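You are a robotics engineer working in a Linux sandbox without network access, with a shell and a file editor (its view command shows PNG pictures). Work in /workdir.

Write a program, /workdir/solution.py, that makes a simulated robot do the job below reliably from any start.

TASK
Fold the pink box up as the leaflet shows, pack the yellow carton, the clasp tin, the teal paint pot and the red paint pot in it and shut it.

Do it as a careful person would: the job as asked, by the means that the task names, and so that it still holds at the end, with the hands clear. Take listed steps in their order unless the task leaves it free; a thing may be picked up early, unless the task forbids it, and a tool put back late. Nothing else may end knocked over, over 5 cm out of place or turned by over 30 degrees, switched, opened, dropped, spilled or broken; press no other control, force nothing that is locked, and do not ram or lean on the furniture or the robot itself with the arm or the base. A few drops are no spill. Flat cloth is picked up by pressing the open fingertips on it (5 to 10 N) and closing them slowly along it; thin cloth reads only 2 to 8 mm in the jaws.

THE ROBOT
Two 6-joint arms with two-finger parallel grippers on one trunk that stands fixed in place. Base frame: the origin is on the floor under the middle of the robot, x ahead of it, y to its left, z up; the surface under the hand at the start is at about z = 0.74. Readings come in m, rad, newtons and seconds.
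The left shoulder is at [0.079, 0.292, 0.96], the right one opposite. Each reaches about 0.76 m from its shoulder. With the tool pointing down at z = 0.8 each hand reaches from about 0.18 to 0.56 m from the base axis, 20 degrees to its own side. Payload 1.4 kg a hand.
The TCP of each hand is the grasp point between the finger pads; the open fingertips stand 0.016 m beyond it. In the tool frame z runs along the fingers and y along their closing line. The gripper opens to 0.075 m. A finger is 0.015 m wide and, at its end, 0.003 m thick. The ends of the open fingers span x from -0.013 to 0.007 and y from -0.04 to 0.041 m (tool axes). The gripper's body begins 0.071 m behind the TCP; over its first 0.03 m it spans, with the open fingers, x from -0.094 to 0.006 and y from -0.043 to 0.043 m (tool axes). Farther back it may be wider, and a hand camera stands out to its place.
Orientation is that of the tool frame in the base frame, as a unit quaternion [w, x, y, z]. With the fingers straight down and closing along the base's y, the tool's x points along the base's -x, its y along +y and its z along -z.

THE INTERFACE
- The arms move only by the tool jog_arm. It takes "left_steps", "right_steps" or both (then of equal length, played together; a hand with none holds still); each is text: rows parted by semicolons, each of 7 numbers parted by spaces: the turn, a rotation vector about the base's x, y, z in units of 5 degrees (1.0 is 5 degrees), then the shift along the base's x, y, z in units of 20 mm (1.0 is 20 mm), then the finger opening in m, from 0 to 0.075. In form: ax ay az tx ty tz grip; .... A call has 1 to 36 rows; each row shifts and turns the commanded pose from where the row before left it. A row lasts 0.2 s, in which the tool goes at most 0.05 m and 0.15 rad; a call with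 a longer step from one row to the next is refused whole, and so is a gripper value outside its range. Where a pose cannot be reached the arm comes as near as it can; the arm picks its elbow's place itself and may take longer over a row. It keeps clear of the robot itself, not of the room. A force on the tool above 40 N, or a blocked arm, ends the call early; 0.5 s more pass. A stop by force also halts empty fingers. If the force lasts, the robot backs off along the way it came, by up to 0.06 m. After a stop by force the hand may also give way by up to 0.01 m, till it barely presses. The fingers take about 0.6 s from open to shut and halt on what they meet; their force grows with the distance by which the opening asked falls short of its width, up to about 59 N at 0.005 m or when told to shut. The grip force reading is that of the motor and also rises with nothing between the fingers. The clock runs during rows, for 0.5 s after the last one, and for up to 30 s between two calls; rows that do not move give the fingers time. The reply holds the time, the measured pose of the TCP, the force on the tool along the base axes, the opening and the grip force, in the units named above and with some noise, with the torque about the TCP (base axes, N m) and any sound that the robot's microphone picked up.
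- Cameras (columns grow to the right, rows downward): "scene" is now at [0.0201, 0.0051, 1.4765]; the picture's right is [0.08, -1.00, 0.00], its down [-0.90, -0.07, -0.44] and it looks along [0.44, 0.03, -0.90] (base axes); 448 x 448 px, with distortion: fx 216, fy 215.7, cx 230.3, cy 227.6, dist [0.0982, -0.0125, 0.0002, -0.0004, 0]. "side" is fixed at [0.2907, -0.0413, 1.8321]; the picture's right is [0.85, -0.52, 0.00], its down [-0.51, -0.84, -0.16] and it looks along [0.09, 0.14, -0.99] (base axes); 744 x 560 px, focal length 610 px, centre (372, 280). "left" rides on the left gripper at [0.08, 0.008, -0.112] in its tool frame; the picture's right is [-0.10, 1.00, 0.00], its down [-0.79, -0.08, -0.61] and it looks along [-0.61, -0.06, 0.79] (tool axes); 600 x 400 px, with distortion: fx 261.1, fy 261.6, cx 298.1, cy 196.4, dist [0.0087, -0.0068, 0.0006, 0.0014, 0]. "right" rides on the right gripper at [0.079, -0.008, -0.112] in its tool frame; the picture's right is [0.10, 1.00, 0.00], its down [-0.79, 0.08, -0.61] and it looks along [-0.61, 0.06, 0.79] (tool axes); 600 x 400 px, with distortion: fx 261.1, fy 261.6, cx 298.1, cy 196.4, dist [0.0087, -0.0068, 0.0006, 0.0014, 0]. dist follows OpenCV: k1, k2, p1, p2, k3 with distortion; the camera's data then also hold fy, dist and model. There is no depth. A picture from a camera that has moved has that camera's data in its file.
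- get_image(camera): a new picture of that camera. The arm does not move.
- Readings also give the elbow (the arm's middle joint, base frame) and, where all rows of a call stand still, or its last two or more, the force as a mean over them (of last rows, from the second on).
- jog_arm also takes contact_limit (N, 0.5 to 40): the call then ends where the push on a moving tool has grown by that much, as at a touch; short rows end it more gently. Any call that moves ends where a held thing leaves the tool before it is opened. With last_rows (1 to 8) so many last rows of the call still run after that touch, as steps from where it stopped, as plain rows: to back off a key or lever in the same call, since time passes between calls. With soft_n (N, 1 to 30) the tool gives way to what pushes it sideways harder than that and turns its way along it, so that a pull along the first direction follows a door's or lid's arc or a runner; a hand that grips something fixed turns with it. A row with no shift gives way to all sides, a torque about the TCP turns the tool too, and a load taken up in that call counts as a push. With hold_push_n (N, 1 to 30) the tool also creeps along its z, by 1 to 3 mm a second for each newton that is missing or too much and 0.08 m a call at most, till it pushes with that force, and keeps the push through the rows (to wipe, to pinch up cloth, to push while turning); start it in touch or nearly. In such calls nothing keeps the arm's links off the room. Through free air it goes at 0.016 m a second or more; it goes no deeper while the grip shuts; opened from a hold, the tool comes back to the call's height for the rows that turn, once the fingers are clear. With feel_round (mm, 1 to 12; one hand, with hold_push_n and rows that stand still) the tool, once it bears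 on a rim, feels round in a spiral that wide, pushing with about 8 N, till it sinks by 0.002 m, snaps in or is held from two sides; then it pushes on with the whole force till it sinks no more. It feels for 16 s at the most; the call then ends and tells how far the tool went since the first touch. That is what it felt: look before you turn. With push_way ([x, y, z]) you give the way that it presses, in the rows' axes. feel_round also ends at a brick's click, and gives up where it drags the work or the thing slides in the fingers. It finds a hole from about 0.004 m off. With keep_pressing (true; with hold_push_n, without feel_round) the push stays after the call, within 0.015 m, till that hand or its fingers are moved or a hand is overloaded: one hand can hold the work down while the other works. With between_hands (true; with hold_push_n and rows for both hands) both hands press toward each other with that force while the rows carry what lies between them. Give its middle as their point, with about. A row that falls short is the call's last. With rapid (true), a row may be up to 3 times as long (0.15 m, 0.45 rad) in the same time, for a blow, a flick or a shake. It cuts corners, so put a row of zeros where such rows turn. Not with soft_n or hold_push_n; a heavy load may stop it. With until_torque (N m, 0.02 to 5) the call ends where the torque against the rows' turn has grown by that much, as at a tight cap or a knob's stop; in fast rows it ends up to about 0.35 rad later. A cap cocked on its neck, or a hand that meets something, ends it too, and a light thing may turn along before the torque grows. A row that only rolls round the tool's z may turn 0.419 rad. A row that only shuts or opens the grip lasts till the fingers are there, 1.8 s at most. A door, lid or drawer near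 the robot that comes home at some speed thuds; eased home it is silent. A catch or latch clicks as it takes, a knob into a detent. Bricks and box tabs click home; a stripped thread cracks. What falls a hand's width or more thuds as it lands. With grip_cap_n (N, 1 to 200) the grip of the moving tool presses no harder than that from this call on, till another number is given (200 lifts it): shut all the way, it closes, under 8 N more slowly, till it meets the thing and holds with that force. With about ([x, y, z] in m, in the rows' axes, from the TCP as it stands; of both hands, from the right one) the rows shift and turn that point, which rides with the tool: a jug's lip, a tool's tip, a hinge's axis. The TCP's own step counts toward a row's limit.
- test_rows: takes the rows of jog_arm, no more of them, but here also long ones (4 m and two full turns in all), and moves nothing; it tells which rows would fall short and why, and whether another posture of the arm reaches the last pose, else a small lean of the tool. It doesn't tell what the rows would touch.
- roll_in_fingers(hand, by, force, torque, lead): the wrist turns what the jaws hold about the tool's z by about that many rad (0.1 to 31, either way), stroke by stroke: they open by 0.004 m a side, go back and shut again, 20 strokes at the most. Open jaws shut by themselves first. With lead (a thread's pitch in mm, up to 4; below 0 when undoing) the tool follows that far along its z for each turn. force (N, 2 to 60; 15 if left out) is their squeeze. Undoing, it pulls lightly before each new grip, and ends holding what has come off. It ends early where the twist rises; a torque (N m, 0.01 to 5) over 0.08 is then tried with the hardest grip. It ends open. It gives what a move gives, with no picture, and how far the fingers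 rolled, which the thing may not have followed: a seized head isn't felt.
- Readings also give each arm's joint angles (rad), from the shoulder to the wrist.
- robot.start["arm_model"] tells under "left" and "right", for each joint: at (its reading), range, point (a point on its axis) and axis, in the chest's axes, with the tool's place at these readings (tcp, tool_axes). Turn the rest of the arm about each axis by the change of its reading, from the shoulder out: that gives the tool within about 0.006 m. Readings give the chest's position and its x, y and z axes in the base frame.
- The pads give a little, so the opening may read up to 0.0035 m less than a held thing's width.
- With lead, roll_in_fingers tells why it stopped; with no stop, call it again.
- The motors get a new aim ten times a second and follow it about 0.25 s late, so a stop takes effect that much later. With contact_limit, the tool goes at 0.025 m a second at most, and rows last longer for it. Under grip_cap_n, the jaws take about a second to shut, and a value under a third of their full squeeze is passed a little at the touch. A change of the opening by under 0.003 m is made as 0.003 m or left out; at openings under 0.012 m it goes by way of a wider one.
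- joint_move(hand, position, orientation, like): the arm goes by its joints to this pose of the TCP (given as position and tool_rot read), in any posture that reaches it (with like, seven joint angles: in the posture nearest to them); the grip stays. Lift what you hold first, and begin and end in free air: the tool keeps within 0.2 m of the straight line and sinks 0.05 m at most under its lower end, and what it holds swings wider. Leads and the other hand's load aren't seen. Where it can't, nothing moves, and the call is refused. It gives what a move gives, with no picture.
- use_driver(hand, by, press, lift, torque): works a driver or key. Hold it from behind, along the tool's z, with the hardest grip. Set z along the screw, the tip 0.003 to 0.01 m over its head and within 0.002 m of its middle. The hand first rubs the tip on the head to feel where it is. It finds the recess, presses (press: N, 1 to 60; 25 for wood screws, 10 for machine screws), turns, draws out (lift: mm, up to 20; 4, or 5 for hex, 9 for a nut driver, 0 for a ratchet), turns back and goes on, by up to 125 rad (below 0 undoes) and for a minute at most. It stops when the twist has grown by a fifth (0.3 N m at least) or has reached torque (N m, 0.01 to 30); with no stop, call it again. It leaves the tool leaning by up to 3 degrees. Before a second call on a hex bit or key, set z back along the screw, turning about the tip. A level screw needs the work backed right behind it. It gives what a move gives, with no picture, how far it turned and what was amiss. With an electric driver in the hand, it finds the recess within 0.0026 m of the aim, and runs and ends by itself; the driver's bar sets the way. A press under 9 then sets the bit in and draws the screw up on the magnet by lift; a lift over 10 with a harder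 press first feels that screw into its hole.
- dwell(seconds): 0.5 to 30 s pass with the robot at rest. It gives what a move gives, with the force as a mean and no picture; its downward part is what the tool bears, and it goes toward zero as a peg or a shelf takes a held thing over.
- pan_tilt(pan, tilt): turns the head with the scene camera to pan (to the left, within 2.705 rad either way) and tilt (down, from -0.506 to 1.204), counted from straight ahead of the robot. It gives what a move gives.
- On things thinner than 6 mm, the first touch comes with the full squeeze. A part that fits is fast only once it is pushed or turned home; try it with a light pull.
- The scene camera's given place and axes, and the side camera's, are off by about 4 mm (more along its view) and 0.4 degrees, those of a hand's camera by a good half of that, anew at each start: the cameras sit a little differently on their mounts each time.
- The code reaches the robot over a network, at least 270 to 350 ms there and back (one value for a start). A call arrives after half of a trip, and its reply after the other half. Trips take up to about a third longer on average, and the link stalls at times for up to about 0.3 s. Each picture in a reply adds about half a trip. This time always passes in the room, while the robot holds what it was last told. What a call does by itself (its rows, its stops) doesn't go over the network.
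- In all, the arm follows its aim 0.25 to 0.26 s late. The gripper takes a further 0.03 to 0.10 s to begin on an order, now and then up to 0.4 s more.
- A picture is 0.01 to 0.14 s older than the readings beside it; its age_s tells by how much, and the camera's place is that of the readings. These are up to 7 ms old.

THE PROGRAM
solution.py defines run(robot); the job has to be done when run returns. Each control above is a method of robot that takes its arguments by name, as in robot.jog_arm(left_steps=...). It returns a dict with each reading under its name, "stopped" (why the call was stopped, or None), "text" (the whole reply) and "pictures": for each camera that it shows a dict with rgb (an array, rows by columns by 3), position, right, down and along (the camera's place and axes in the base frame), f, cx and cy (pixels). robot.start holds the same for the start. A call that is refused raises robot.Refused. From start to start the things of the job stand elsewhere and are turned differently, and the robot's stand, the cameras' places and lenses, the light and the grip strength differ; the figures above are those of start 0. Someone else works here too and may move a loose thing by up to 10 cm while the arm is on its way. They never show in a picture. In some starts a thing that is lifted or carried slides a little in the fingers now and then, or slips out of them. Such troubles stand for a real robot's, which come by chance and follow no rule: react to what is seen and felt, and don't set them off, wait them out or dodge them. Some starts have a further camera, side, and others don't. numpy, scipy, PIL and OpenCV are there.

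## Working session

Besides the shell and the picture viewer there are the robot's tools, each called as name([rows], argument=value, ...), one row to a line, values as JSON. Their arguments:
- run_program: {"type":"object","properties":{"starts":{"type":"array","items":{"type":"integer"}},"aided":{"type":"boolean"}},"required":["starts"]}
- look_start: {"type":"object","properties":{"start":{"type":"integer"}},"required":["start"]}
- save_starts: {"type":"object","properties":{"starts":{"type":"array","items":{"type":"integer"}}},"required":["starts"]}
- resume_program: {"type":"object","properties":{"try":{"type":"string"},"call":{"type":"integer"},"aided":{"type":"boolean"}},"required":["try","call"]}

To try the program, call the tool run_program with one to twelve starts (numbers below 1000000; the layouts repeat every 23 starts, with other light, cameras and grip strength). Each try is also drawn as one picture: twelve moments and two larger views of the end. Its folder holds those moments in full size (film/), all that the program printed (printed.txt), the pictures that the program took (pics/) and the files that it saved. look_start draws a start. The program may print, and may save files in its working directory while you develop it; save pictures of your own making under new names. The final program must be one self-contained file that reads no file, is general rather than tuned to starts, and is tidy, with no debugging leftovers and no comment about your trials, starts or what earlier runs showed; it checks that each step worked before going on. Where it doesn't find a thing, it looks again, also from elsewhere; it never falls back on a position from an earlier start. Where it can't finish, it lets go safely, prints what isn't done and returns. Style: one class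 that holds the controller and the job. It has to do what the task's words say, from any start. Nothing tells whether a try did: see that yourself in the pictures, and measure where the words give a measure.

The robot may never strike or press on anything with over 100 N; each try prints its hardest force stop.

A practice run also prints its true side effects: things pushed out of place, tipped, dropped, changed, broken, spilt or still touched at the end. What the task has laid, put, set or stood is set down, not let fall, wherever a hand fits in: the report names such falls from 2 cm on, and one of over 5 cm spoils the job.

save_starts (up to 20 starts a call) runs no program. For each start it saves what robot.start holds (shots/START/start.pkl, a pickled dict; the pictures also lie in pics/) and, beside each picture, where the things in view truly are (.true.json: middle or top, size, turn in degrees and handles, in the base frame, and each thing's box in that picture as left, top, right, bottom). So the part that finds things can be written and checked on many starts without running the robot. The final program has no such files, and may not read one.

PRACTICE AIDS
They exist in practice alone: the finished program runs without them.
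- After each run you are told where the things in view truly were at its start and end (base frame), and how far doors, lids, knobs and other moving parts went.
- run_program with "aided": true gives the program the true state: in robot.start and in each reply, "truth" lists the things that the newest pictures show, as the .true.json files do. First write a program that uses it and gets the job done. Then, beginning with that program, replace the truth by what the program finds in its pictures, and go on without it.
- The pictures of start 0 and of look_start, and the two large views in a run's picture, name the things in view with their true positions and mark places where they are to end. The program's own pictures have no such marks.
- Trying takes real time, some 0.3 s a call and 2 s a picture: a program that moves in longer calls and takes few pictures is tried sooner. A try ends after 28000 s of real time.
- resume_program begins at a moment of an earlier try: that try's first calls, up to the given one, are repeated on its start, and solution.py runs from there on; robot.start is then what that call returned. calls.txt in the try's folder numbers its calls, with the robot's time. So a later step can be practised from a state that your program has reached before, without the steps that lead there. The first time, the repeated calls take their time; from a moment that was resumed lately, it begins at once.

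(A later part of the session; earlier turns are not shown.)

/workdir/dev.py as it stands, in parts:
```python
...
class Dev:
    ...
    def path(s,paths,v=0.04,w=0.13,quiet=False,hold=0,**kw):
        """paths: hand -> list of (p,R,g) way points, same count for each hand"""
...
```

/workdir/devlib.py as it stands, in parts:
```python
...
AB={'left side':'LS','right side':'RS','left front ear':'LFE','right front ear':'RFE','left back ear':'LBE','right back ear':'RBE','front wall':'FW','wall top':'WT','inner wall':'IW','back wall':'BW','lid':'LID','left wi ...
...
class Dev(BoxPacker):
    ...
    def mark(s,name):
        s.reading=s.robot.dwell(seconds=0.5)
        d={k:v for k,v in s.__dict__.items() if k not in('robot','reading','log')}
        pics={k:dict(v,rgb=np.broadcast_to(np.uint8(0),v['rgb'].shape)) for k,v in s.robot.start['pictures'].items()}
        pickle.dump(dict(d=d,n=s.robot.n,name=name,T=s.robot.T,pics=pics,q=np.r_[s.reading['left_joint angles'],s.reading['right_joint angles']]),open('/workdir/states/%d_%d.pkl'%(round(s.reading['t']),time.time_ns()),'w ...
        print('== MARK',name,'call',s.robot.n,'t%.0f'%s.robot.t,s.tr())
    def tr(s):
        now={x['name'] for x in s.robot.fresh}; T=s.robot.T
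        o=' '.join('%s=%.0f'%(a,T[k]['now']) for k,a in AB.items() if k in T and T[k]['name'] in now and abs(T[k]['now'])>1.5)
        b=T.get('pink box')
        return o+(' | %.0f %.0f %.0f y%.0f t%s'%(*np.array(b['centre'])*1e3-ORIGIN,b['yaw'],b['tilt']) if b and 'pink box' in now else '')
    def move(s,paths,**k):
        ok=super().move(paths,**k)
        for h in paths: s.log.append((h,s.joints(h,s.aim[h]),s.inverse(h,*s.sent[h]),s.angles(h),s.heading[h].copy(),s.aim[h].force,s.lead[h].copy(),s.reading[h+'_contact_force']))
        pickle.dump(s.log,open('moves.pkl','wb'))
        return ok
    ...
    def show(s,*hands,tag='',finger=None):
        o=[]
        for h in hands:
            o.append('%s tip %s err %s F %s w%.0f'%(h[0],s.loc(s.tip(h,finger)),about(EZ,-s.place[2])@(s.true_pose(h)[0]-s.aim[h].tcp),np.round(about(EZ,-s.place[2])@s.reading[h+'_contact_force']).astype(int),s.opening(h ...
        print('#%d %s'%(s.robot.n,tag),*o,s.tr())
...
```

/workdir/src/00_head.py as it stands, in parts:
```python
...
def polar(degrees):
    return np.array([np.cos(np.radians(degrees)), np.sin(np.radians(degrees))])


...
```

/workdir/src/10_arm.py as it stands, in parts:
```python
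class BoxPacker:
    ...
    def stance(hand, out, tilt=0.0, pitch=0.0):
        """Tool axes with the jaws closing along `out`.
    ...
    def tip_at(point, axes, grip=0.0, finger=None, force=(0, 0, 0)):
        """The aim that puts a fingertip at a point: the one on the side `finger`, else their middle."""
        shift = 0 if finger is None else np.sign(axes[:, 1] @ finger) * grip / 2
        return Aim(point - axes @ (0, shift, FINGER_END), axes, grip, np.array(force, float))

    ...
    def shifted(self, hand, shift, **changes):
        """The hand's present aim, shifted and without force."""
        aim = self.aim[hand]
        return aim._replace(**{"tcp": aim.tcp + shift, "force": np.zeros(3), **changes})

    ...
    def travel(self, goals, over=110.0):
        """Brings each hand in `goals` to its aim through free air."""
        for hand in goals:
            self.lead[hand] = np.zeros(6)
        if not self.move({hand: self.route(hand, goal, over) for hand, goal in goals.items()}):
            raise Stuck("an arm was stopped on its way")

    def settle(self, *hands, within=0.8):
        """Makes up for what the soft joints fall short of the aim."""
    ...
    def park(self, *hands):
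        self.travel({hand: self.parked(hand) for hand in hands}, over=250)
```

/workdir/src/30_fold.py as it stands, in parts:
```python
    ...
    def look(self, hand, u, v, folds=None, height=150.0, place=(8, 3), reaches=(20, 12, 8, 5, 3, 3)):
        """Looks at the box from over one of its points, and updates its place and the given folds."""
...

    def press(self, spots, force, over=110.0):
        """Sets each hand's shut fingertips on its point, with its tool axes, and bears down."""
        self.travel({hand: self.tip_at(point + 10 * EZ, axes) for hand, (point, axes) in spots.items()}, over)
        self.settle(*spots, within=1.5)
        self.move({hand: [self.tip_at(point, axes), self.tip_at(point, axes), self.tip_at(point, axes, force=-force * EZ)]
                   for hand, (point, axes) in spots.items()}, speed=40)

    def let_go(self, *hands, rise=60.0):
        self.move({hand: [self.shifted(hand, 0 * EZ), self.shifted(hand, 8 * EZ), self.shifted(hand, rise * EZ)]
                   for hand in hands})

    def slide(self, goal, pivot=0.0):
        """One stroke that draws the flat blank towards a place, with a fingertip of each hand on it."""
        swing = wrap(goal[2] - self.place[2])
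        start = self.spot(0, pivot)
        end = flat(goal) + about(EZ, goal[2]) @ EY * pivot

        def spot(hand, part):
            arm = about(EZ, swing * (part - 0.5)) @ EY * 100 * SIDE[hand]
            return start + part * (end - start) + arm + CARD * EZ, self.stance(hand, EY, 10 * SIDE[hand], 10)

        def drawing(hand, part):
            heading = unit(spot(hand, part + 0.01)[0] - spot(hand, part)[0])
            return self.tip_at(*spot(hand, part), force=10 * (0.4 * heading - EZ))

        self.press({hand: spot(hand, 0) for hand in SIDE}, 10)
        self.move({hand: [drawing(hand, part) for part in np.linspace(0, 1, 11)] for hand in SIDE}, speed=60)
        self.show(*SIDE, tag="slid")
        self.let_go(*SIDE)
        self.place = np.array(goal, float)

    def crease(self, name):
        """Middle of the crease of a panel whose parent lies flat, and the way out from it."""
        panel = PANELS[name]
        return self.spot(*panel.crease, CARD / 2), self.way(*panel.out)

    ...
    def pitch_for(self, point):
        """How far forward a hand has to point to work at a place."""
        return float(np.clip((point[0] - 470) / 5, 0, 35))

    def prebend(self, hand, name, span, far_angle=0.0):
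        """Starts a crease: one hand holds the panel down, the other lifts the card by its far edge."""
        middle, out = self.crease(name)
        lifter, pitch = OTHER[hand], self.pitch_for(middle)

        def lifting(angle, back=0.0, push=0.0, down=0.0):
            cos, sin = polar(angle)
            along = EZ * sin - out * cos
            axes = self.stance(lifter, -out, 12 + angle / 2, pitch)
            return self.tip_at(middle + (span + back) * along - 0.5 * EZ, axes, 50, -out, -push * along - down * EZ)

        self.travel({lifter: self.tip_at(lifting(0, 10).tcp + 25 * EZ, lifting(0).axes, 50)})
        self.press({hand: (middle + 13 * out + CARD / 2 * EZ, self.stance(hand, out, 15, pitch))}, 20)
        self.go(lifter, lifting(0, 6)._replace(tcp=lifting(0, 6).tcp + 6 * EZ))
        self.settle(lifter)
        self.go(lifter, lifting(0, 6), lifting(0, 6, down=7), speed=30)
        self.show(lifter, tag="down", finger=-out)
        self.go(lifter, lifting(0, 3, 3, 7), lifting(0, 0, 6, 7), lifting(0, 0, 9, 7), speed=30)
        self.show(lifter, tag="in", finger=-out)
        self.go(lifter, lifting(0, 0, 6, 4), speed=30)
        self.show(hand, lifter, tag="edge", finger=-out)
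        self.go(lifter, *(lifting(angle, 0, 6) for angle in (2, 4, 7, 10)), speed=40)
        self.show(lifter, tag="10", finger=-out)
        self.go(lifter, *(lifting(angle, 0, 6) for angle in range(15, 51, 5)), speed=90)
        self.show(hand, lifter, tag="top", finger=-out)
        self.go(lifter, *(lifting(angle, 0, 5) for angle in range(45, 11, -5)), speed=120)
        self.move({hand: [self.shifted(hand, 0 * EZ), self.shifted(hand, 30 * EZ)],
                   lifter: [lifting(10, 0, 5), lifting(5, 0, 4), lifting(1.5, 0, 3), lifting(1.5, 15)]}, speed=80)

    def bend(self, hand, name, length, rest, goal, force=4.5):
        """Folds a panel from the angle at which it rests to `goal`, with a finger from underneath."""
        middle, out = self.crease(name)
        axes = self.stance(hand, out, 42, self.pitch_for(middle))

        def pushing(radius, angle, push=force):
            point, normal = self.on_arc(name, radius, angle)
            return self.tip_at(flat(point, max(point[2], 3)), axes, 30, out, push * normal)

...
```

```bash
cd /workdir && python3 - <<'E'
s=open('src/30_fold.py').read()
a=s.index("    def prebend("); b=s.index("    def bend(")
s=s[:a]+'''    def prebend(self, hand, name, span, top=50):
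        """Starts a crease: one hand holds the panel down, the other lifts the card by its far edge."""
        middle, out = self.crease(name)
        lifter, pitch = OTHER[hand], self.pitch_for(middle)

        def lifting(angle, back=0.0, push=None, down=0.0):
            cos, sin = polar(angle)
            along = EZ * sin - out * cos
            axes = self.stance(lifter, -out, np.interp(angle, (1, 6, 50), (4, 19, 35)), pitch)
            push = np.interp(angle, (8, 25), (11, 6.5)) if push is None else push
            return self.tip_at(middle + (span + back) * along - 0.5 * EZ, axes, 70, -out, -push * along - down * EZ)

        ready = lifting(0, 6, 0)
        ready = ready._replace(tcp=ready.tcp + 8 * EZ)
        self.press({hand: (middle + 13 * out + CARD / 2 * EZ, self.stance(hand, out, 15, pitch))}, 28, {lifter: ready})
        self.go(lifter, lifting(0, 6, 0), lifting(0, 6, 0, 8), lifting(0, 2, 4, 8), lifting(0, 0, 8, 8),
                lifting(0, 0, 11, 8), lifting(0, 0, 11, 4), *(lifting(angle) for angle in (0.5, 1, 2, 3, 4, 5, 6)), speed=30)
        self.show(lifter, tag="6", finger=-out)
        self.go(lifter, *(lifting(angle) for angle in np.linspace(9, top, 12)), speed=80)
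        self.show(hand, lifter, tag="top", finger=-out)
        self.go(lifter, *(lifting(angle, 0, 5) for angle in np.linspace(top - 5, 14, 6)), speed=150)
        self.move({hand: [self.shifted(hand, 0 * EZ), self.shifted(hand, 30 * EZ)],
                   lifter: [lifting(10, 0, 5), lifting(6, 0, 4), lifting(2, 0, 3), lifting(2, 12, 0)]}, speed=100)

'''+s[b:]
a=s.index("    def press("); b=s.index("    def let_go(")
s=s[:a]+'''    def press(self, spots, force, others=None):
        """Sets each hand's shut fingertips on its point, with its tool axes, and bears down.

        Hands in `others` go to their aims meanwhile.
        """
        goals = {hand: self.tip_at(point + 10 * EZ, axes) for hand, (point, axes) in spots.items()}
        self.travel({**goals, **(others or {})})
        self.settle(*goals, *(others or {}), within=1.5)
        self.move({hand: [self.tip_at(point, axes), self.tip_at(point, axes), self.tip_at(point, axes, force=-force * EZ)]
                   for hand, (point, axes) in spots.items()}, speed=40)

'''+s[b:]
s=s.replace("force=10 * (0.4 * heading - EZ)","force=12 * (0.5 * heading - EZ)").replace("for hand in SIDE}, 10)","for hand in SIDE}, 12)")
open('src/30_fold.py','w').write(s)
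E
cat > solution.py <<'E'
import sys; sys.path.insert(0,'/workdir')
from devlib import *
def lk(d,hand,u,v,folds,**k):
    n=d.look(hand,u,v,folds,**k); print('look',n,d.place,{AB[k]:round(d.folds[k]) for k in folds},'T:',d.tr())
def run(robot):
    d=Dev(robot)
    d.slide((385,10,-90)); d.park('left'); lk(d,'right',0,0,{})
    d.prebend('left','left side',218.5); d.show()
    d.prebend('right','right side',218.5); d.show()
    d.park('left'); lk(d,'right',0,0,{'left side':10,'right side':10})
    d.mark('prebent')
    for h in SIDE:
        o=OTHER[h]; s=SIDE[h]
        d.press({o:(d.spot(30*s,0,CARD),d.stance(o,d.way(s,0),20))},20)
        d.bend(h,h+' side',45.5,11,143); d.let_go(*SIDE); d.show(); d.folds[h+' side']=82
    d.park('left'); lk(d,'right',0,0,{'left side':10,'right side':10})
    d.mark('sides')
E
```

```text
(no output)
```

resume_program(try="019_start1", call=83, aided=true)

```text
start 1: the program ran to its end; ended at 274 s after 54 calls; force stops 0; side effects: none; picture: runs/022_start1/film.png
truly, at the start (base frame, m): pink box middle [0.461, 0.035, 0.741], turned -91.0 degrees; yellow carton middle [0.366, -0.161, 0.753], turned -152.0 degrees; pink box inside top [0.462, 0.035, 0.743], turned -91.0 degrees; clasp tin middle [0.68, -0.177, 0.751], turned 92.0 degrees; teal paint pot middle [0.405, 0.264, 0.756], turned -136.0 degrees; red paint pot middle [0.564, 0.198, 0.756], turned 179.0 degrees; folded t-shirt middle [0.45, -0.513, 0.771], turned -89.0 degrees; folded t-shirt middle [0.441, -0.51, 0.75], turned -91.0 degrees; pink box left front ear middle [0.367, 0.146, 0.741], turned to -0.0 degrees (shut 90.0, open 0.0); pink box inner wall middle [0.315, 0.039, 0.741], turned to 0.0 degrees (shut 90.0, open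 0.0); pink box wall top middle [0.341, 0.038, 0.741], turned to -0.0 degrees (shut 90.0, open 0.0); pink box front wall middle [0.367, 0.037, 0.741], turned to -0.0 degrees (shut 90.0, open 0.0); pink box left side middle [0.464, 0.144, 0.741], turned to 0.0 degrees (shut 90.0, open 0.0); pink box right front ear middle [0.361, -0.072, 0.741], turned to -0.0 degrees (shut 90.0, open 0.0); pink box left back ear middle [0.557, 0.141, 0.741], turned to 0.0 degrees (shut 90.0, open 0.0); green clay dish middle [0.34, 0.476, 0.751], turned -90.0 degrees
truly, at the end (base frame, m): pink box middle [0.39, 0.012, 0.741], turned -91.0 degrees; yellow carton middle [0.3, -0.346, 0.753], turned 180.0 degrees; pink box inside top [0.392, 0.012, 0.743], turned -91.0 degrees; clasp tin middle [0.458, -0.337, 0.751], turned 81.0 degrees; teal paint pot middle [0.29, 0.329, 0.756], turned -130.0 degrees; red paint pot middle [0.444, 0.353, 0.756], turned -171.0 degrees; pink box back wall middle [0.484, 0.011, 0.742], turned to 0.2 degrees (shut 90.0, open 0.0); pink box front wall middle [0.296, 0.013, 0.742], turned to 0.4 degrees (shut 90.0, open 0.0); pink box left side middle [0.391, 0.121, 0.742], turned to 0.7 degrees (shut 90.0, open 0.0); pink box right side middle [0.389, -0.097, 0.742], turned to 0.6 degrees (shut 90.0, open 0.0); pink box wall top middle [0.27, 0.013, 0.742], turned to -0.0 degrees (shut 90.0, open 0.0); pink box left back ear middle [0.485, 0.12, 0.742], turned to 0.8 degrees (shut 90.0, open 0.0); pink box right back ear middle [0.483, -0.098, 0.742], turned to 0.5 degrees (shut 90.0, open 0.0); pink box left front ear middle [0.294, 0.122, 0.742], turned to 0.0 degrees (shut 90.0, open 0.0); pink box inner wall middle [0.244, 0.013, 0.742], turned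 to -0.0 degrees (shut 90.0, open 0.0); pink box right front ear middle [0.292, -0.096, 0.742], turned to 0.3 degrees (shut 90.0, open 0.0)
truly, parts that move: pink box left front ear turns from 90 (shut) to 0 (open) degrees: -0 at the start, -0 to 0.3 on the way, 0 at the end; pink box inner wall turns from 90 (shut) to 0 (open) degrees: 0 at the start, 0 to 0 on the way, -0 at the end; pink box wall top turns from 90 (shut) to 0 (open) degrees: -0 at the start, -0 to -0 on the way, -0 at the end; pink box front wall turns from 90 (shut) to 0 (open) degrees: -0 at the start, -0 to 0.6 on the way, 0.4 at the end; pink box left side turns from 90 (shut) to 0 (open) degrees: 0 at the start, 0 to 6.8 on the way, 0.7 at the end; pink box right front ear turns from 90 (shut) to 0 (open) degrees: -0 at the start, -0 to 0.6 on the way, 0.3 at the end; pink box left back ear turns from 90 (shut) to 0 (open) degrees: 0 at the start, 0 to 1.3 on the way, 0.8 at the end; pink box right side turns from 90 (shut) to 0 (open) degrees: -0 at the start, -0 to 6.1 on the way, 0.6 at the end
resumed slid # 83 dq -0.0018
#87 slid l tip [-95.1 -32.5  -0.2] err [-2.5 -0.6 -2.7] F [-2  7 12] w0 r tip [108.1 -29.3  -0.8] err [ 0.8 -2.8 -3.3] F [-1  6 10] w0  | 390 11 1 y-91 t0
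look 138 [390.9  10.3 -90.6] {} T:  | 390 11 2 y-91 t0
#97 6 r tip [126.    2.9  25.2] err [-4.9  3.1  2.2] F [ 4  5 -2] w71 LS=7 RS=2 BW=2 | 390 12 12 y-91 t7
#98 top l tip [-102.1   -1.2   -2.6] err [-2.5 -1.2 -5.1] F [ 1  1 24] w0 r tip [ 53.9   2.3 166.3] err [-0.4  2.  -1.7] F [ 1 -2 -2] w71  | 390 11 2 y-91 t0
#100   | 390 11 1 y-91 t0
#104 6 l tip [-126.     0.1   22. ] err [ 5.   0.3 -1.2] F [-4  4 -2] w71 RS=6 BW=2 | 390 11 11 y-91 t6
#105 top r tip [102.1  -0.8  -4.5] err [ 2.4 -0.5 -6.9] F [ 0  0 26] w0 l tip [-51.9   2.4 164.9] err [ 2.3  2.1 -3.2] F [-2 -5 -2] w70  | 390 11 2 y-91 t0
#107   | 390 11 1 y-91 t0
look 137 [390.3  10.1 -90.4] {'LS': 3, 'RS': 0} T:  | 390 11 1 y-91 t0
== MARK prebent call 111 t223  | 390 11 1 y-91 t0
#116 under l tip [-123.2   -0.     3.2] err [-0.2  0.   0.3] F [-1  0  0] w30  | 390 11 1 y-91 t0
#117 70 l tip [-95.3  -2.1  37.8] err [ 4.1 -1.9  3.7] F [-1  3 -3] w30  | 390 11 1 y-91 t0
#119 goal l tip [-64.6   3.2  18. ] err [-0.8  3.  -1.9] F [-1 -5  1] w30  | 390 11 1 y-91 t0
reached 145.13035306907423
#121   | 390 12 1 y-91 t0
#128 under r tip [119.4   2.3   3.9] err [-3.5  2.3  0.9] F [ 1 -3  2] w30  | 390 12 1 y-91 t0
#129 70 r tip [93.8  3.2 38.1] err [-5.4  3.4  3.9] F [ 0  0 -2] w30  | 390 12 1 y-91 t0
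#131 goal r tip [61.9  2.  17.2] err [-1.8  1.7 -2.8] F [ 1 -3  2] w30  | 390 12 1 y-91 t0
reached 149.50364611713871
#133   | 390 12 1 y-91 t0
look 105 [389.9  10.6 -90.5] {'LS': 54, 'RS': 51} T:  | 390 12 1 y-91 t0
== MARK sides call 137 t274  | 390 12 1 y-91 t0
```

```bash
cd /workdir && cat > solution.py <<'E'
import sys; sys.path.insert(0,'/workdir')
from devlib import *
def run(robot):
    d=Dev(robot); hand,lifter,span='left','right',218.5
    middle,out=d.crease('left side')
    d.travel({lifter:d.tip_at(d.spot(145,0,40),d.stance(lifter,-out,12),50,-out)})
    d.press({hand:(middle+13*out+CARD/2*EZ,d.stance(hand,out,15))},28); d.show(hand)
    for t0,t1,push,speed in ((4,4,11,25),(4,4,11,80),(4,19,11,25),(4,19,11,80),(4,4,7,25),(4,4,7,80),(4,19,7,25),(4,19,7,80),(4,-8,11,40),(4,-8,7,80),(4,12,15,40),(4,30,9,25)):
        down=8
        def L(angle,back=0.,push=0.,down=0.):
            cos,sin=polar(angle); along=EZ*sin-out*cos
            return d.tip_at(middle+(span+back)*along-0.5*EZ,d.stance(lifter,-out,np.interp(angle,(3,12),(t0,t1))),75,-out,-push*along-down*EZ)
        def st():
            o=d.tip(lifter,-out)-middle; T=d.robot.T; ls,rs=T['left side']['now'],T['right side']['now']
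            e=173*polar(ls)+45.5*polar(ls+rs)
            return 'r%.1f LS%.1f c%.1f'%(np.hypot(o@out,o[2])-span,ls,np.radians(np.degrees(np.arctan2(o[2],-o@out)-np.arctan2(e[1],e[0])))*span)
        o=[]
        d.go(lifter,L(0,5)._replace(tcp=L(0,5).tcp+5*EZ)); d.settle(lifter,within=1.5)
        d.go(lifter,L(0,5),L(0,5,0,down),L(0,2,push/3,down),L(0,0,push*2/3,down),L(0,0,push+1,down),L(0,0,push,down/2),L(0.5,0,push),L(1,0,push),L(3,0,push),speed=25); o.append(st())
        d.go(lifter,*(L(a,0,push) for a in (7,11,15)),speed=speed); o.append(st())
        if d.robot.T['left side']['now']>5:
            for k in range(2): d.reading=d.robot.dwell(seconds=4); o.append(st())
        print((t0,t1,push,speed),' | '.join(o))
        d.go(lifter,L(8,0,4),L(3,0,3),L(1,0,2),L(1,15),speed=150)
E
```

```text
(no output)
```

resume_program(try="019_start1", call=83, aided=true)

```text
start 1: the program ran to its end; ended at 400 s after 90 calls; force stops 0; side effects: kit box left side is still touched; picture: runs/023_start1/film.png
truly, at the start (base frame, m): pink box middle [0.461, 0.035, 0.741], turned -91.0 degrees; yellow carton middle [0.366, -0.161, 0.753], turned -152.0 degrees; pink box inside top [0.462, 0.035, 0.743], turned -91.0 degrees; clasp tin middle [0.68, -0.177, 0.751], turned 92.0 degrees; teal paint pot middle [0.405, 0.264, 0.756], turned -136.0 degrees; red paint pot middle [0.564, 0.198, 0.756], turned 179.0 degrees; folded t-shirt middle [0.45, -0.513, 0.771], turned -89.0 degrees; folded t-shirt middle [0.441, -0.51, 0.75], turned -91.0 degrees; pink box left front ear middle [0.367, 0.146, 0.741], turned to -0.0 degrees (shut 90.0, open 0.0); pink box inner wall middle [0.315, 0.039, 0.741], turned to 0.0 degrees (shut 90.0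, open 0.0); pink box wall top middle [0.341, 0.038, 0.741], turned to -0.0 degrees (shut 90.0, open 0.0); pink box front wall middle [0.367, 0.037, 0.741], turned to -0.0 degrees (shut 90.0, open 0.0); pink box left side middle [0.464, 0.144, 0.741], turned to 0.0 degrees (shut 90.0, open 0.0); pink box right front ear middle [0.361, -0.072, 0.741], turned to -0.0 degrees (shut 90.0, open 0.0); pink box left back ear middle [0.557, 0.141, 0.741], turned to 0.0 degrees (shut 90.0, open 0.0); green clay dish middle [0.34, 0.476, 0.751], turned -90.0 degrees
truly, at the end (base frame, m): pink box middle [0.414, 0.019, 0.745], turned -91.0 degrees; yellow carton middle [0.3, -0.346, 0.753], turned 180.0 degrees; pink box inside top [0.416, 0.019, 0.746], turned -91.0 degrees; clasp tin middle [0.458, -0.337, 0.751], turned 81.0 degrees; teal paint pot middle [0.29, 0.329, 0.756], turned -130.0 degrees; red paint pot middle [0.444, 0.353, 0.756], turned -171.0 degrees; pink box right side middle [0.412, -0.09, 0.749], turned to 1.4 degrees (shut 90.0, open 0.0); pink box left side middle [0.417, 0.128, 0.741], turned to 2.1 degrees (shut 90.0, open 0.0); pink box right back ear middle [0.505, -0.092, 0.749], turned to 0.4 degrees (shut 90.0, open 0.0); pink box left back ear middle [0.51, 0.126, 0.742], turned to 1.2 degrees (shut 90.0, open 0.0); pink box left front ear middle [0.32, 0.13, 0.742], turned to 0.4 degrees (shut 90.0, open 0.0); pink box right front ear middle [0.315, -0.087, 0.749], turned to 0.4 degrees (shut 90.0, open 0.0); pink box back wall middle [0.509, 0.017, 0.745], turned to 0.1 degrees (shut 90.0, open 0.0); pink box front wall middle [0.32, 0.021, 0.745], turned to 1.3 degrees (shut 90.0, open 0.0); pink box wall top middle [0.294, 0.022, 0.746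], turned to -0.0 degrees (shut 90.0, open 0.0); pink box inner wall middle [0.269, 0.023, 0.746], turned to -0.0 degrees (shut 90.0, open 0.0)
truly, parts that move: pink box left front ear turns from 90 (shut) to 0 (open) degrees: -0 at the start, -0 to 0.4 on the way, 0.4 at the end; pink box inner wall turns from 90 (shut) to 0 (open) degrees: 0 at the start, 0 to 0 on the way, -0 at the end; pink box wall top turns from 90 (shut) to 0 (open) degrees: -0 at the start, -0 to -0 on the way, -0 at the end; pink box front wall turns from 90 (shut) to 0 (open) degrees: -0 at the start, -0 to 1.6 on the way, 1.3 at the end; pink box left side turns from 90 (shut) to 0 (open) degrees: 0 at the start, 0 to 16.3 on the way, 2.1 at the end; pink box right front ear turns from 90 (shut) to 0 (open) degrees: -0 at the start, -0 to 0.6 on the way, 0.4 at the end; pink box left back ear turns from 90 (shut) to 0 (open) degrees: 0 at the start, 0 to 1.3 on the way, 1.2 at the end; pink box right side turns from 90 (shut) to 0 (open) degrees: -0 at the start, -0 to 4.3 on the way, 1.4 at the end
resumed slid # 83 dq -0.0018
#86  l tip [-103.2    0.8   -2.6] err [-3.4  0.6 -5. ] F [-2 -3 22] w0  | 415 17 2 y-91 t0
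(4, 4, 11, 25) r-5.1 LS3.5 c-2.3 | r-5.5 LS14.2 c-1.6 | r-5.5 LS14.3 c-1.6 | r-5.4 LS14.4 c-1.5
(4, 4, 11, 80) r-5.3 LS3.4 c-3.2 | r-5.5 LS14.4 c-2.1 | r-5.4 LS14.5 c-2.1 | r-5.4 LS14.6 c-2.1
(4, 19, 11, 25) r-5.7 LS3.2 c-3.6 | r-5.0 LS15.2 c-3.2 | r-5.2 LS15.5 c-3.1 | r-5.1 LS15.6 c-3.4
(4, 19, 11, 80) r-6.5 LS3.8 c-6.6 | r-6.7 LS15.6 c-5.6 | r-6.8 LS15.8 c-5.9 | r-6.9 LS15.9 c-5.7
(4, 4, 7, 25) r-5.9 LS4.5 c-8.4 | r-6.7 LS16.0 c-6.8 | r-6.7 LS16.2 c-7.2 | r-6.9 LS16.3 c-7.2
(4, 4, 7, 80) r-5.3 LS4.4 c-6.9 | r-5.8 LS15.9 c-5.9 | r-5.8 LS16.0 c-5.9 | r-5.7 LS16.1 c-5.9
(4, 19, 7, 25) r-5.4 LS3.9 c-7.0 | r-6.2 LS15.9 c-6.1 | r-6.2 LS16.0 c-6.2 | r-6.3 LS16.1 c-6.2
(4, 19, 7, 80) r-5.0 LS3.8 c-6.3 | r-5.7 LS15.9 c-5.3 | r-5.7 LS16.0 c-5.4 | r-5.7 LS16.1 c-5.5
(4, -8, 11, 40) r-6.9 LS3.8 c-6.9 | r-6.8 LS16.0 c-6.3 | r-6.7 LS16.0 c-6.2 | r-6.8 LS16.0 c-6.3
(4, -8, 7, 80) r-5.5 LS3.2 c-5.8 | r-5.7 LS15.1 c-5.1 | r-5.8 LS15.1 c-4.9 | r-5.8 LS15.1 c-4.9
(4, 12, 15, 40) r-8.1 LS3.4 c-6.8 | r-8.6 LS15.1 c-5.0 | r-8.7 LS15.3 c-5.3 | r-8.8 LS15.4 c-5.3
(4, 30, 9, 25) r-6.7 LS3.9 c-6.5 | r-7.0 LS15.6 c-5.1 | r-6.9 LS15.8 c-5.2 | r-7.0 LS15.9 c-5.3
```

```bash
cd /workdir && python3 - <<'E'
s=open('src/30_fold.py').read()
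a=s.index("    def prebend("); b=s.index("    def bend(")
s=s[:a]+'''    def prebend(self, hand, name, span, raised=False, top=50):
        """Starts a crease: one hand holds the panel down, the other lifts the card by its far edge.

        An edge that lies flat is held by friction alone, so it is first lifted just a little. After
        that it stays off the table, and the finger gets under it.
        """
        middle, out = self.crease(name)
        lifter, pitch = OTHER[hand], self.pitch_for(middle)

        def lifting(angle, back=0.0, push=0.0, down=0.0):
            cos, sin = polar(angle)
            along = EZ * sin - out * cos
            axes = self.stance(lifter, -out, 4 + 0.6 * max(0, angle - 22), pitch)
            return self.tip_at(middle + (span + back) * along - 0.5 * EZ, axes, 75, -out, -push * along - down * EZ)

        ready = lifting(0, 6)._replace(tcp=lifting(0, 6).tcp + 8 * EZ)
        self.press({hand: (middle + 13 * out + CARD / 2 * EZ, self.stance(hand, out, 15, pitch))}, 28, {lifter: ready})
        for _ in range(5):
            push = 7 if raised else 10.5
            self.go(lifter, lifting(0, 6), lifting(0, 6, 0, 8), lifting(0, 2, 4, 8), lifting(0, 0, 8, 8),
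                    lifting(0, 0, push + 1, 8), lifting(0, 0, push, 4),
                    *(lifting(angle, 0, push) for angle in (0.5, 1, 3, 7, 12, 17, 22)), speed=50 if raised else 28)
            held = np.linalg.norm(self.tip(lifter, -out) - middle) > span - 1.5 * push
            self.show(lifter, tag=f"22 {held} {np.linalg.norm(self.tip(lifter, -out) - middle) - span:.1f}", finger=-out)
            if held and raised:
                break
            raised = held
            self.go(lifter, *(lifting(angle, 0, 5) for angle in (16, 10, 6, 3) if held),
                    lifting(3 if held else 20, 12), ready, speed=100)
        self.go(lifter, *(lifting(angle, 0, 6) for angle in np.linspace(26, top, 6)), speed=70)
        self.show(hand, lifter, tag="top", finger=-out)
        self.go(lifter, *(lifting(angle, 0, 4) for angle in np.linspace(top - 5, 14, 6)), speed=150)
        self.move({hand: [self.shifted(hand, 0 * EZ), self.shifted(hand, 30 * EZ)],
                   lifter: [lifting(10, 0, 4), lifting(6, 0, 4), lifting(2, 0, 3), lifting(2, 12)]}, speed=100)

'''+s[b:]
open('src/30_fold.py','w').write(s)
E
cat >> devlib.py <<'E'
def lk(d,hand,u,v,folds,**k):
    n=d.look(hand,u,v,folds,**k); print('look',n,d.place,{AB[k]:round(d.folds[k]) for k in folds},'T:',d.tr())
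E
cat > solution.py <<'E'
import sys; sys.path.insert(0,'/workdir')
from devlib import *
def run(robot):
    d=Dev(robot)
    d.slide((385,10,-90)); d.park('left'); lk(d,'right',0,0,{})
    d.prebend('left','left side',218.5); d.show()
    d.prebend('right','right side',218.5,True); d.show()
    d.park('left'); lk(d,'right',0,0,{'left side':10,'right side':10})
    d.mark('prebent')
    for h in SIDE:
        o=OTHER[h]; s=SIDE[h]
        d.press({o:(d.spot(30*s,0,CARD),d.stance(o,d.way(s,0),20))},20)
        d.bend(h,h+' side',45.5,11,143); d.let_go(*SIDE); d.show(); d.folds[h+' side']=82
    d.park('left'); lk(d,'right',0,0,{'left side':10,'right side':10})
    d.mark('sides')
E
```

```text
(no output)
```

resume_program(try="019_start1", call=83, aided=true)

```text
start 1: the program ran to its end; ended at 321 s after 68 calls; force stops 0; side effects: none; picture: runs/024_start1/film.png
truly, at the start (base frame, m): pink box middle [0.461, 0.035, 0.741], turned -91.0 degrees; yellow carton middle [0.366, -0.161, 0.753], turned -152.0 degrees; pink box inside top [0.462, 0.035, 0.743], turned -91.0 degrees; clasp tin middle [0.68, -0.177, 0.751], turned 92.0 degrees; teal paint pot middle [0.405, 0.264, 0.756], turned -136.0 degrees; red paint pot middle [0.564, 0.198, 0.756], turned 179.0 degrees; folded t-shirt middle [0.45, -0.513, 0.771], turned -89.0 degrees; folded t-shirt middle [0.441, -0.51, 0.75], turned -91.0 degrees; pink box left front ear middle [0.367, 0.146, 0.741], turned to -0.0 degrees (shut 90.0, open 0.0); pink box inner wall middle [0.315, 0.039, 0.741], turned to 0.0 degrees (shut 90.0, open 0.0); pink box wall top middle [0.341, 0.038, 0.741], turned to -0.0 degrees (shut 90.0, open 0.0); pink box front wall middle [0.367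, 0.037, 0.741], turned to -0.0 degrees (shut 90.0, open 0.0); pink box left side middle [0.464, 0.144, 0.741], turned to 0.0 degrees (shut 90.0, open 0.0); pink box right front ear middle [0.361, -0.072, 0.741], turned to -0.0 degrees (shut 90.0, open 0.0); pink box left back ear middle [0.557, 0.141, 0.741], turned to 0.0 degrees (shut 90.0, open 0.0); green clay dish middle [0.34, 0.476, 0.751], turned -90.0 degrees
truly, at the end (base frame, m): pink box middle [0.386, 0.025, 0.741], turned -91.0 degrees; yellow carton middle [0.3, -0.346, 0.753], turned 180.0 degrees; pink box inside top [0.388, 0.025, 0.743], turned -91.0 degrees; clasp tin middle [0.458, -0.337, 0.751], turned 81.0 degrees; teal paint pot middle [0.29, 0.329, 0.756], turned -130.0 degrees; red paint pot middle [0.444, 0.353, 0.756], turned -171.0 degrees; pink box left side middle [0.388, 0.117, 0.764], turned to 76.1 degrees (shut 90.0, open 0.0); pink box back wall middle [0.48, 0.023, 0.742], turned to 0.0 degrees (shut 90.0, open 0.0); pink box front wall middle [0.292, 0.027, 0.742], turned to 0.3 degrees (shut 90.0, open 0.0); pink box left back ear middle [0.482, 0.115, 0.763], turned to -0.9 degrees (shut 90.0, open 0.0); pink box left front ear middle [0.292, 0.12, 0.763], turned to -0.9 degrees (shut 90.0, open 0.0); pink box right side middle [0.384, -0.084, 0.744], turned to 5.4 degrees (shut 90.0, open 0.0); pink box wall top middle [0.266, 0.028, 0.742], turned to -0.0 degrees (shut 90.0, open 0.0); pink box right back ear middle [0.477, -0.086, 0.744], turned to 0.6 degrees (shut 90.0, open 0.0); pink box inner wall middle [0.241, 0.029, 0.742], turned to -0.0 degrees (shut 90.0, open 0.0); pink box right front ear middle [0.287, -0.081, 0.744], turned to 0.3 degrees (shut 90.0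, open 0.0)
truly, parts that move: pink box left front ear turns from 90 (shut) to 0 (open) degrees: -0 at the start, -4.3 to 0.3 on the way, -0.9 at the end; pink box inner wall turns from 90 (shut) to 0 (open) degrees: 0 at the start, 0 to 0 on the way, -0 at the end; pink box wall top turns from 90 (shut) to 0 (open) degrees: -0 at the start, -0 to -0 on the way, -0 at the end; pink box front wall turns from 90 (shut) to 0 (open) degrees: -0 at the start, -0 to 2.4 on the way, 0.3 at the end; pink box left side turns from 90 (shut) to 0 (open) degrees: 0 at the start, 0 to 136.4 on the way, 76.1 at the end; pink box right front ear turns from 90 (shut) to 0 (open) degrees: -0 at the start, -0 to 0.6 on the way, 0.3 at the end; pink box left back ear turns from 90 (shut) to 0 (open) degrees: 0 at the start, -4.3 to 1.3 on the way, -0.9 at the end; pink box right side turns from 90 (shut) to 0 (open) degrees: -0 at the start, -0 to 20.1 on the way, 5.4 at the end
 [391.2  10.7 -90.5] {} T:  | 391 11 2 y-90 t0
#95 22 True -4.7 r tip [112.1   1.5  80.2] err [-3.6  2.  -1.8] F [ 5  0 -2] w75 LS=21 RS=4 FW=2 BW=6 | 391 18 33 y-91 t21
#97 22 True -6.7 r tip [110.    2.7  80.1] err [-5.5  3.  -1.6] F [ 5  1 -2] w75 LS=23 RS=4 FW=2 BW=6 | 391 19 35 y-91 t23
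#98 top l tip [-102.8   -2.9   -3.3] err [-3.1 -2.7 -5.8] F [-3  0 27] w0 r tip [ 49.6   3.1 167.3] err [-3.7  3.2 -0.6] F [ 2 -2 -1] w74 LS=3 | 391 11 5 y-91 t3
#100  LS=10 | 392 9 1 y-90 t0
#104 22 False -11.9 l tip [-105.4    1.3   77.8] err [ 9.7  1.6 -3.2] F [-1  0 -4] w75 LS=24 RS=19 FW=2 BW=5 | 392 4 29 y-90 t19
#106 22 False -16.7 l tip [-100.3    0.3   77.6] err [14.5  1.  -2.9] F [-3 -1 -2] w75 LS=28 RS=20 FW=2 BW=6 | 391 4 31 y-90 t20
#108 22 False -16.7 l tip [-100.    -0.7   78.3] err [14.8  0.2 -2.2] F [-3 -1 -3] w75 LS=29 RS=20 FW=2 BW=6 | 391 4 31 y-90 t20
#110 22 False -17.5 l tip [-99.5   0.2  77.4] err [15.4  0.6 -3.2] F [-4  1 -2] w75 LS=29 RS=20 FW=2 BW=6 | 391 4 31 y-90 t20
#112 22 False -17.4 l tip [-100.    -1.4   76.7] err [14.9 -0.7 -4. ] F [-4 -1 -2] w75 LS=29 RS=20 FW=2 BW=6 | 391 4 31 y-90 t20
#114 top r tip [101.7  -2.3  -4.7] err [ 2.2 -2.  -7.2] F [ 1  1 25] w0 l tip [-49.1   0.4 161.7] err [ 4.3  0.3 -6.2] F [ 0 -1 -2] w74 LS=14 RS=2 | 391 10 4 y-90 t2
#116  LS=7 RS=5 | 386 26 2 y-91 t0
look 140 [386.4  24.8 -91.3] {'LS': 12, 'RS': 6} T: LS=10 RS=5 | 386 26 1 y-91 t0
== MARK prebent call 120 t265 LS=10 RS=5 | 386 26 1 y-91 t0
#127 under l tip [-124.5   -0.6    3.1] err [-1.5 -0.6  0. ] F [-3  4 -3] w30 LS=14 RS=5 | 386 26 1 y-91 t0
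#128 70 l tip [-103.7   -0.5   32.2] err [-3.2 -0.5 -2. ] F [-5  0 -6] w30 LS=61 RS=5 | 386 26 1 y-91 t0
#130 goal l tip [-65.4  -1.   20.6] err [-1.5 -0.9  0.6] F [-3 -3  5] w30 LS=133 RS=5 | 386 26 1 y-91 t0
reached 139.8792253944709
#133 more l tip [-63.7  -0.8  19.9] err [-0.2 -0.8 -0.2] F [-4  3  2] w30 LS=136 RS=5 LFE=-4 LBE=-4 | 386 26 1 y-91 t0
reached 143.12769966569192
#135  LS=76 RS=5 | 386 25 2 y-91 t0
#142 under r tip [129.4   2.7  -2.1] err [ 5.5  2.6 -5. ] F [ 9 -4  4] w30 LS=76 | 386 25 1 y-91 t0
#143 70 r tip [97.5  0.8 35. ] err [-1.9  0.9  0.8] F [ 1  1 -3] w30 LS=76 RS=7 | 386 25 1 y-91 t0
#145 goal r tip [64.1  1.4 17.4] err [ 0.2  1.3 -2.6] F [ 2 -3  1] w30 LS=76 RS=5 | 386 25 1 y-91 t0
reached 146.71622270153046
#147  LS=76 RS=5 | 386 25 1 y-91 t0
look 106 [385.5  24.1 -91. ] {'LS': 78, 'RS': 50} T: LS=76 RS=5 | 386 25 1 y-91 t0
== MARK sides call 151 t321 LS=76 RS=5 | 386 25 1 y-91 t0
```

```bash
cd /workdir && python3 - <<'E'
s=open('src/30_fold.py').read()
a=s.index("    def prebend("); b=s.index("    def bend(")
s=s[:a]+'''    def prebend(self, hand, name, span, raised=False, top=50):
        """Starts a crease: one hand holds the panel down, the other lifts the card by its far edge.

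        An edge that lies flat is held by friction alone, so it is first lifted just a little. After
        that it stays off the table, and the finger gets under it.
        """
        middle, out = self.crease(name)
        lifter, pitch = OTHER[hand], self.pitch_for(middle)

        def lifting(angle, back=0.0, push=0.0, down=0.0, tilt=4.0):
            cos, sin = polar(angle)
            along = EZ * sin - out * cos
            return self.tip_at(middle + (span + back) * along - 0.5 * EZ, self.stance(lifter, -out, tilt, pitch),
                               75, -out, -push * along - down * EZ)

        def carrying(angle):
            return lifting(angle, np.interp(angle, (5, 45), (0, -14)), np.interp(angle, (5, 25), (5, 2)),
                           tilt=np.interp(angle, (0, 15), (12, 30)))

        ready = lifting(0, 6)._replace(tcp=lifting(0, 6).tcp + 8 * EZ)
        self.press({hand: (middle + 13 * out + CARD / 2 * EZ, self.stance(hand, out, 15, pitch))}, 28, {lifter: ready})
        for _ in range(0 if raised else 4):
            self.go(lifter, lifting(0, 6), lifting(0, 6, 0, 8), lifting(0, 2, 4, 8), lifting(0, 0, 8, 8),
                    lifting(0, 0, 11.5, 8), lifting(0, 0, 10.5, 4),
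                    *(lifting(angle, 0, 10.5) for angle in (0.5, 1, 3, 7, 12, 17, 22)), speed=28)
            held = np.linalg.norm(self.tip(lifter, -out) - middle) > span - 15
            self.show(lifter, tag=f"22 {held} {np.linalg.norm(self.tip(lifter, -out) - middle) - span:.1f}", finger=-out)
            self.go(lifter, *(lifting(angle, 0, 7) for angle in (16, 10, 6, 3) if held),
                    lifting(3 if held else 20, 12), ready, speed=100)
            if held:
                break
        self.go(lifter, lifting(0, 6, tilt=10), lifting(0, 6, 0, 5, 10), lifting(0, 2, 4, 5, 10), lifting(0, 0, 7, 4, 10),
                *(carrying(angle) for angle in (1, 3, 6, 10, 15)), speed=50)
        self.show(lifter, tag="15", finger=-out)
        self.go(lifter, *(carrying(angle) for angle in np.linspace(20, top, 7)), speed=80)
        self.show(hand, lifter, tag="top", finger=-out)
        self.go(lifter, *(carrying(angle) for angle in np.linspace(top - 5, 14, 6)), speed=150)
        self.move({hand: [self.shifted(hand, 0 * EZ), self.shifted(hand, 30 * EZ)],
                   lifter: [*(lifting(angle, -5, 1, tilt=30) for angle in (10, 6, 3)), lifting(2, 14, tilt=30)]}, speed=100)

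'''+s[b:]
open('src/30_fold.py','w').write(s)
E
sed -i 's/45.5,11,143/45.5,11,151/' solution.py
```

```text
(no output)
```

resume_program(try="019_start1", call=83, aided=true)

```text
start 1: the program ran to its end; ended at 287 s after 59 calls; force stops 0; side effects: none; picture: runs/025_start1/film.png
truly, at the start (base frame, m): pink box middle [0.461, 0.035, 0.741], turned -91.0 degrees; yellow carton middle [0.366, -0.161, 0.753], turned -152.0 degrees; pink box inside top [0.462, 0.035, 0.743], turned -91.0 degrees; clasp tin middle [0.68, -0.177, 0.751], turned 92.0 degrees; teal paint pot middle [0.405, 0.264, 0.756], turned -136.0 degrees; red paint pot middle [0.564, 0.198, 0.756], turned 179.0 degrees; folded t-shirt middle [0.45, -0.513, 0.771], turned -89.0 degrees; folded t-shirt middle [0.441, -0.51, 0.75], turned -91.0 degrees; pink box left front ear middle [0.367, 0.146, 0.741], turned to -0.0 degrees (shut 90.0, open 0.0); pink box inner wall middle [0.315, 0.039, 0.741], turned to 0.0 degrees (shut 90.0, open 0.0); pink box wall top middle [0.341, 0.038, 0.741], turned to -0.0 degrees (shut 90.0, open 0.0); pink box front wall middle [0.367, 0.037, 0.741], turned to -0.0 degrees (shut 90.0, open 0.0); pink box left side middle [0.464, 0.144, 0.741], turned to 0.0 degrees (shut 90.0, open 0.0); pink box right front ear middle [0.361, -0.072, 0.741], turned to -0.0 degrees (shut 90.0, open 0.0); pink box left back ear middle [0.557, 0.141, 0.741], turned to 0.0 degrees (shut 90.0, open 0.0); green clay dish middle [0.34, 0.476, 0.751], turned -90.0 degrees
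truly, at the end (base frame, m): pink box middle [0.391, 0.014, 0.741], turned -90.0 degrees; yellow carton middle [0.3, -0.346, 0.753], turned 180.0 degrees; pink box inside top [0.392, 0.014, 0.743], turned -90.0 degrees; clasp tin middle [0.458, -0.337, 0.751], turned 81.0 degrees; teal paint pot middle [0.29, 0.329, 0.756], turned -130.0 degrees; red paint pot middle [0.444, 0.353, 0.756], turned -171.0 degrees; pink box left side middle [0.391, 0.105, 0.764], turned to 79.3 degrees (shut 90.0, open 0.0); pink box right side middle [0.39, -0.076, 0.764], turned to 81.1 degrees (shut 90.0, open 0.0); pink box front wall middle [0.296, 0.014, 0.742], turned to 0.1 degrees (shut 90.0, open 0.0); pink box back wall middle [0.485, 0.014, 0.742], turned to 0.2 degrees (shut 90.0, open 0.0); pink box left back ear middle [0.484, 0.106, 0.763], turned to -4.7 degrees (shut 90.0, open 0.0); pink box left front ear middle [0.294, 0.107, 0.763], turned to -4.7 degrees (shut 90.0, open 0.0); pink box right back ear middle [0.484, -0.08, 0.763], turned to -9.7 degrees (shut 90.0, open 0.0); pink box right front ear middle [0.294, -0.081, 0.763], turned to -9.7 degrees (shut 90.0, open 0.0); pink box wall top middle [0.27, 0.014, 0.742], turned to -0.0 degrees (shut 90.0, open 0.0); pink box inner wall middle [0.245, 0.014, 0.742], turned to -0.0 degrees (shut 90.0, open 0.0)
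truly, parts that move: pink box left front ear turns from 90 (shut) to 0 (open) degrees: -0 at the start, -17.1 to 0.4 on the way, -4.7 at the end; pink box inner wall turns from 90 (shut) to 0 (open) degrees: 0 at the start, 0 to 0 on the way, -0 at the end; pink box wall top turns from 90 (shut) to 0 (open) degrees: -0 at the start, -0 to -0 on the way, -0 at the end; pink box front wall turns from 90 (shut) to 0 (open) degrees: -0 at the start, -0 to 3.1 on the way, 0.1 at the end; pink box left side turns from 90 (shut) to 0 (open) degrees: 0 at the start, 0 to 142.8 on the way, 79.3 at the end; pink box right front ear turns from 90 (shut) to 0 (open) degrees: -0 at the start, -26 to 0.6 on the way, -9.7 at the end; pink box left back ear turns from 90 (shut) to 0 (open) degrees: 0 at the start, -17.1 to 1.3 on the way, -4.7 at the end; pink box right side turns from 90 (shut) to 0 (open) degrees: -0 at the start, -0 to 145.4 on the way, 81.1 at the end
-95.2 -32.2  -0.1] err [-2.6 -0.3 -2.6] F [-2  7 12] w0 r tip [107.8 -28.8  -0.9] err [ 0.5 -2.3 -3.4] F [-1  6 10] w0  | 391 12 1 y-90 t0
look 140 [391.9  10.6 -90.4] {} T:  | 391 12 2 y-90 t0
#95 22 True -5.0 r tip [110.9   2.4  82.7] err [-4.9  2.6  0.7] F [ 7 -2  0] w75 LS=22 RS=4 FW=2 BW=6 | 391 18 34 y-91 t22
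#97 15 r tip [117.7   2.2  56.2] err [-2.9  2.2  0. ] F [-1  2 -3] w74 LS=17 RS=2 FW=2 BW=5 | 391 16 27 y-91 t17
#98 top l tip [-102.8   -2.2   -3.2] err [-3.2 -2.  -5.7] F [-3 -1 26] w0 r tip [ 53.6   0.7 155.4] err [ 7.9  0.6 -2.8] F [ 6 -5 -3] w75 LS=47 RS=7 FW=3 BW=15 | 391 39 65 y-91 t47
#100  LS=15 | 390 14 1 y-91 t0
#105 15 l tip [-115.9    1.3   55.3] err [ 4.7  0.9 -0.8] F [ 1  4 -3] w75 LS=25 RS=13 BW=4 | 390 12 20 y-91 t13
#106 top r tip [101.6  -3.2  -4.1] err [ 1.9 -3.1 -6.5] F [ 2  0 23] w0 l tip [-49.8  -0.4 154.1] err [-4.1 -0.4 -4.1] F [-6 -7  0] w75 LS=34 RS=43 FW=2 BW=14 | 390 -9 61 y-91 t43
#108  LS=21 RS=13 | 390 12 1 y-91 t0
look 136 [389.9  11.1 -90.5] {'LS': 24, 'RS': 14} T: LS=21 RS=13 | 390 12 1 y-91 t0
== MARK prebent call 112 t231 LS=21 RS=13 | 390 12 1 y-91 t0
#118 under l tip [-123.9   -0.1    3.2] err [-0.9 -0.1  0.2] F [-1  0  2] w30 LS=21 RS=13 | 390 12 1 y-91 t0
#119 70 l tip [-104.6   -2.3   30.9] err [-4.  -2.2 -3.1] F [-5 -5 -1] w30 LS=59 RS=13 | 390 12 1 y-91 t0
#121 goal l tip [-67.2   0.   16.3] err [-5.3  0.2 -0.4] F [-7  0  9] w30 LS=136 RS=13 LFE=-2 LBE=-2 | 390 12 1 y-91 t0
reached 145.0582524165023
#124 more l tip [-63.5  -0.1  14.4] err [-1.8 -0.1 -2.1] F [-14  -5  13] w30 LS=143 RS=13 LFE=-17 LBE=-17 | 390 12 1 y-91 t0
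reached 152.99376003133625
#126  LS=80 RS=13 LFE=-5 LBE=-5 | 390 6 1 y-90 t0
#130 under r tip [124.6  -0.4   2. ] err [ 1.1 -0.5 -0.9] F [ 3 -4  1] w30 LS=79 RS=21 LFE=-5 LBE=-5 | 390 6 1 y-90 t0
#131 70 r tip [105.7   0.2  29.6] err [ 4.8  0.  -4.4] F [ 4  0 -5] w30 LS=79 RS=63 LFE=-5 LBE=-5 | 390 6 2 y-90 t1
#133 goal r tip [69.4 -2.3 15.6] err [ 7.1 -2.2 -1.1] F [12 -1 11] w30 LS=79 RS=139 LFE=-5 RFE=-7 LBE=-5 RBE=-7 | 390 7 1 y-90 t0
reached 143.35507568190098
#136 more r tip [63.7 -1.5 14.7] err [ 1.8 -1.5 -1.8] F [16 -5  8] w31 LS=79 RS=145 LFE=-5 RFE=-26 LBE=-5 RBE=-26 | 390 10 1 y-90 t0
reached 152.1838455686994
#138  LS=79 RS=81 LFE=-5 RFE=-10 LBE=-5 RBE=-10 | 391 14 1 y-90 t0
look 98 [390.5  12.7 -90. ] {'LS': 83, 'RS': 85} T: LS=79 RS=81 LFE=-5 RFE=-10 LBE=-5 RBE=-10 | 391 14 1 y-90 t0
== MARK sides call 142 t287 LS=79 RS=81 LFE=-5 RFE=-10 LBE=-5 RBE=-10 | 391 14 1 y-90 t0
```

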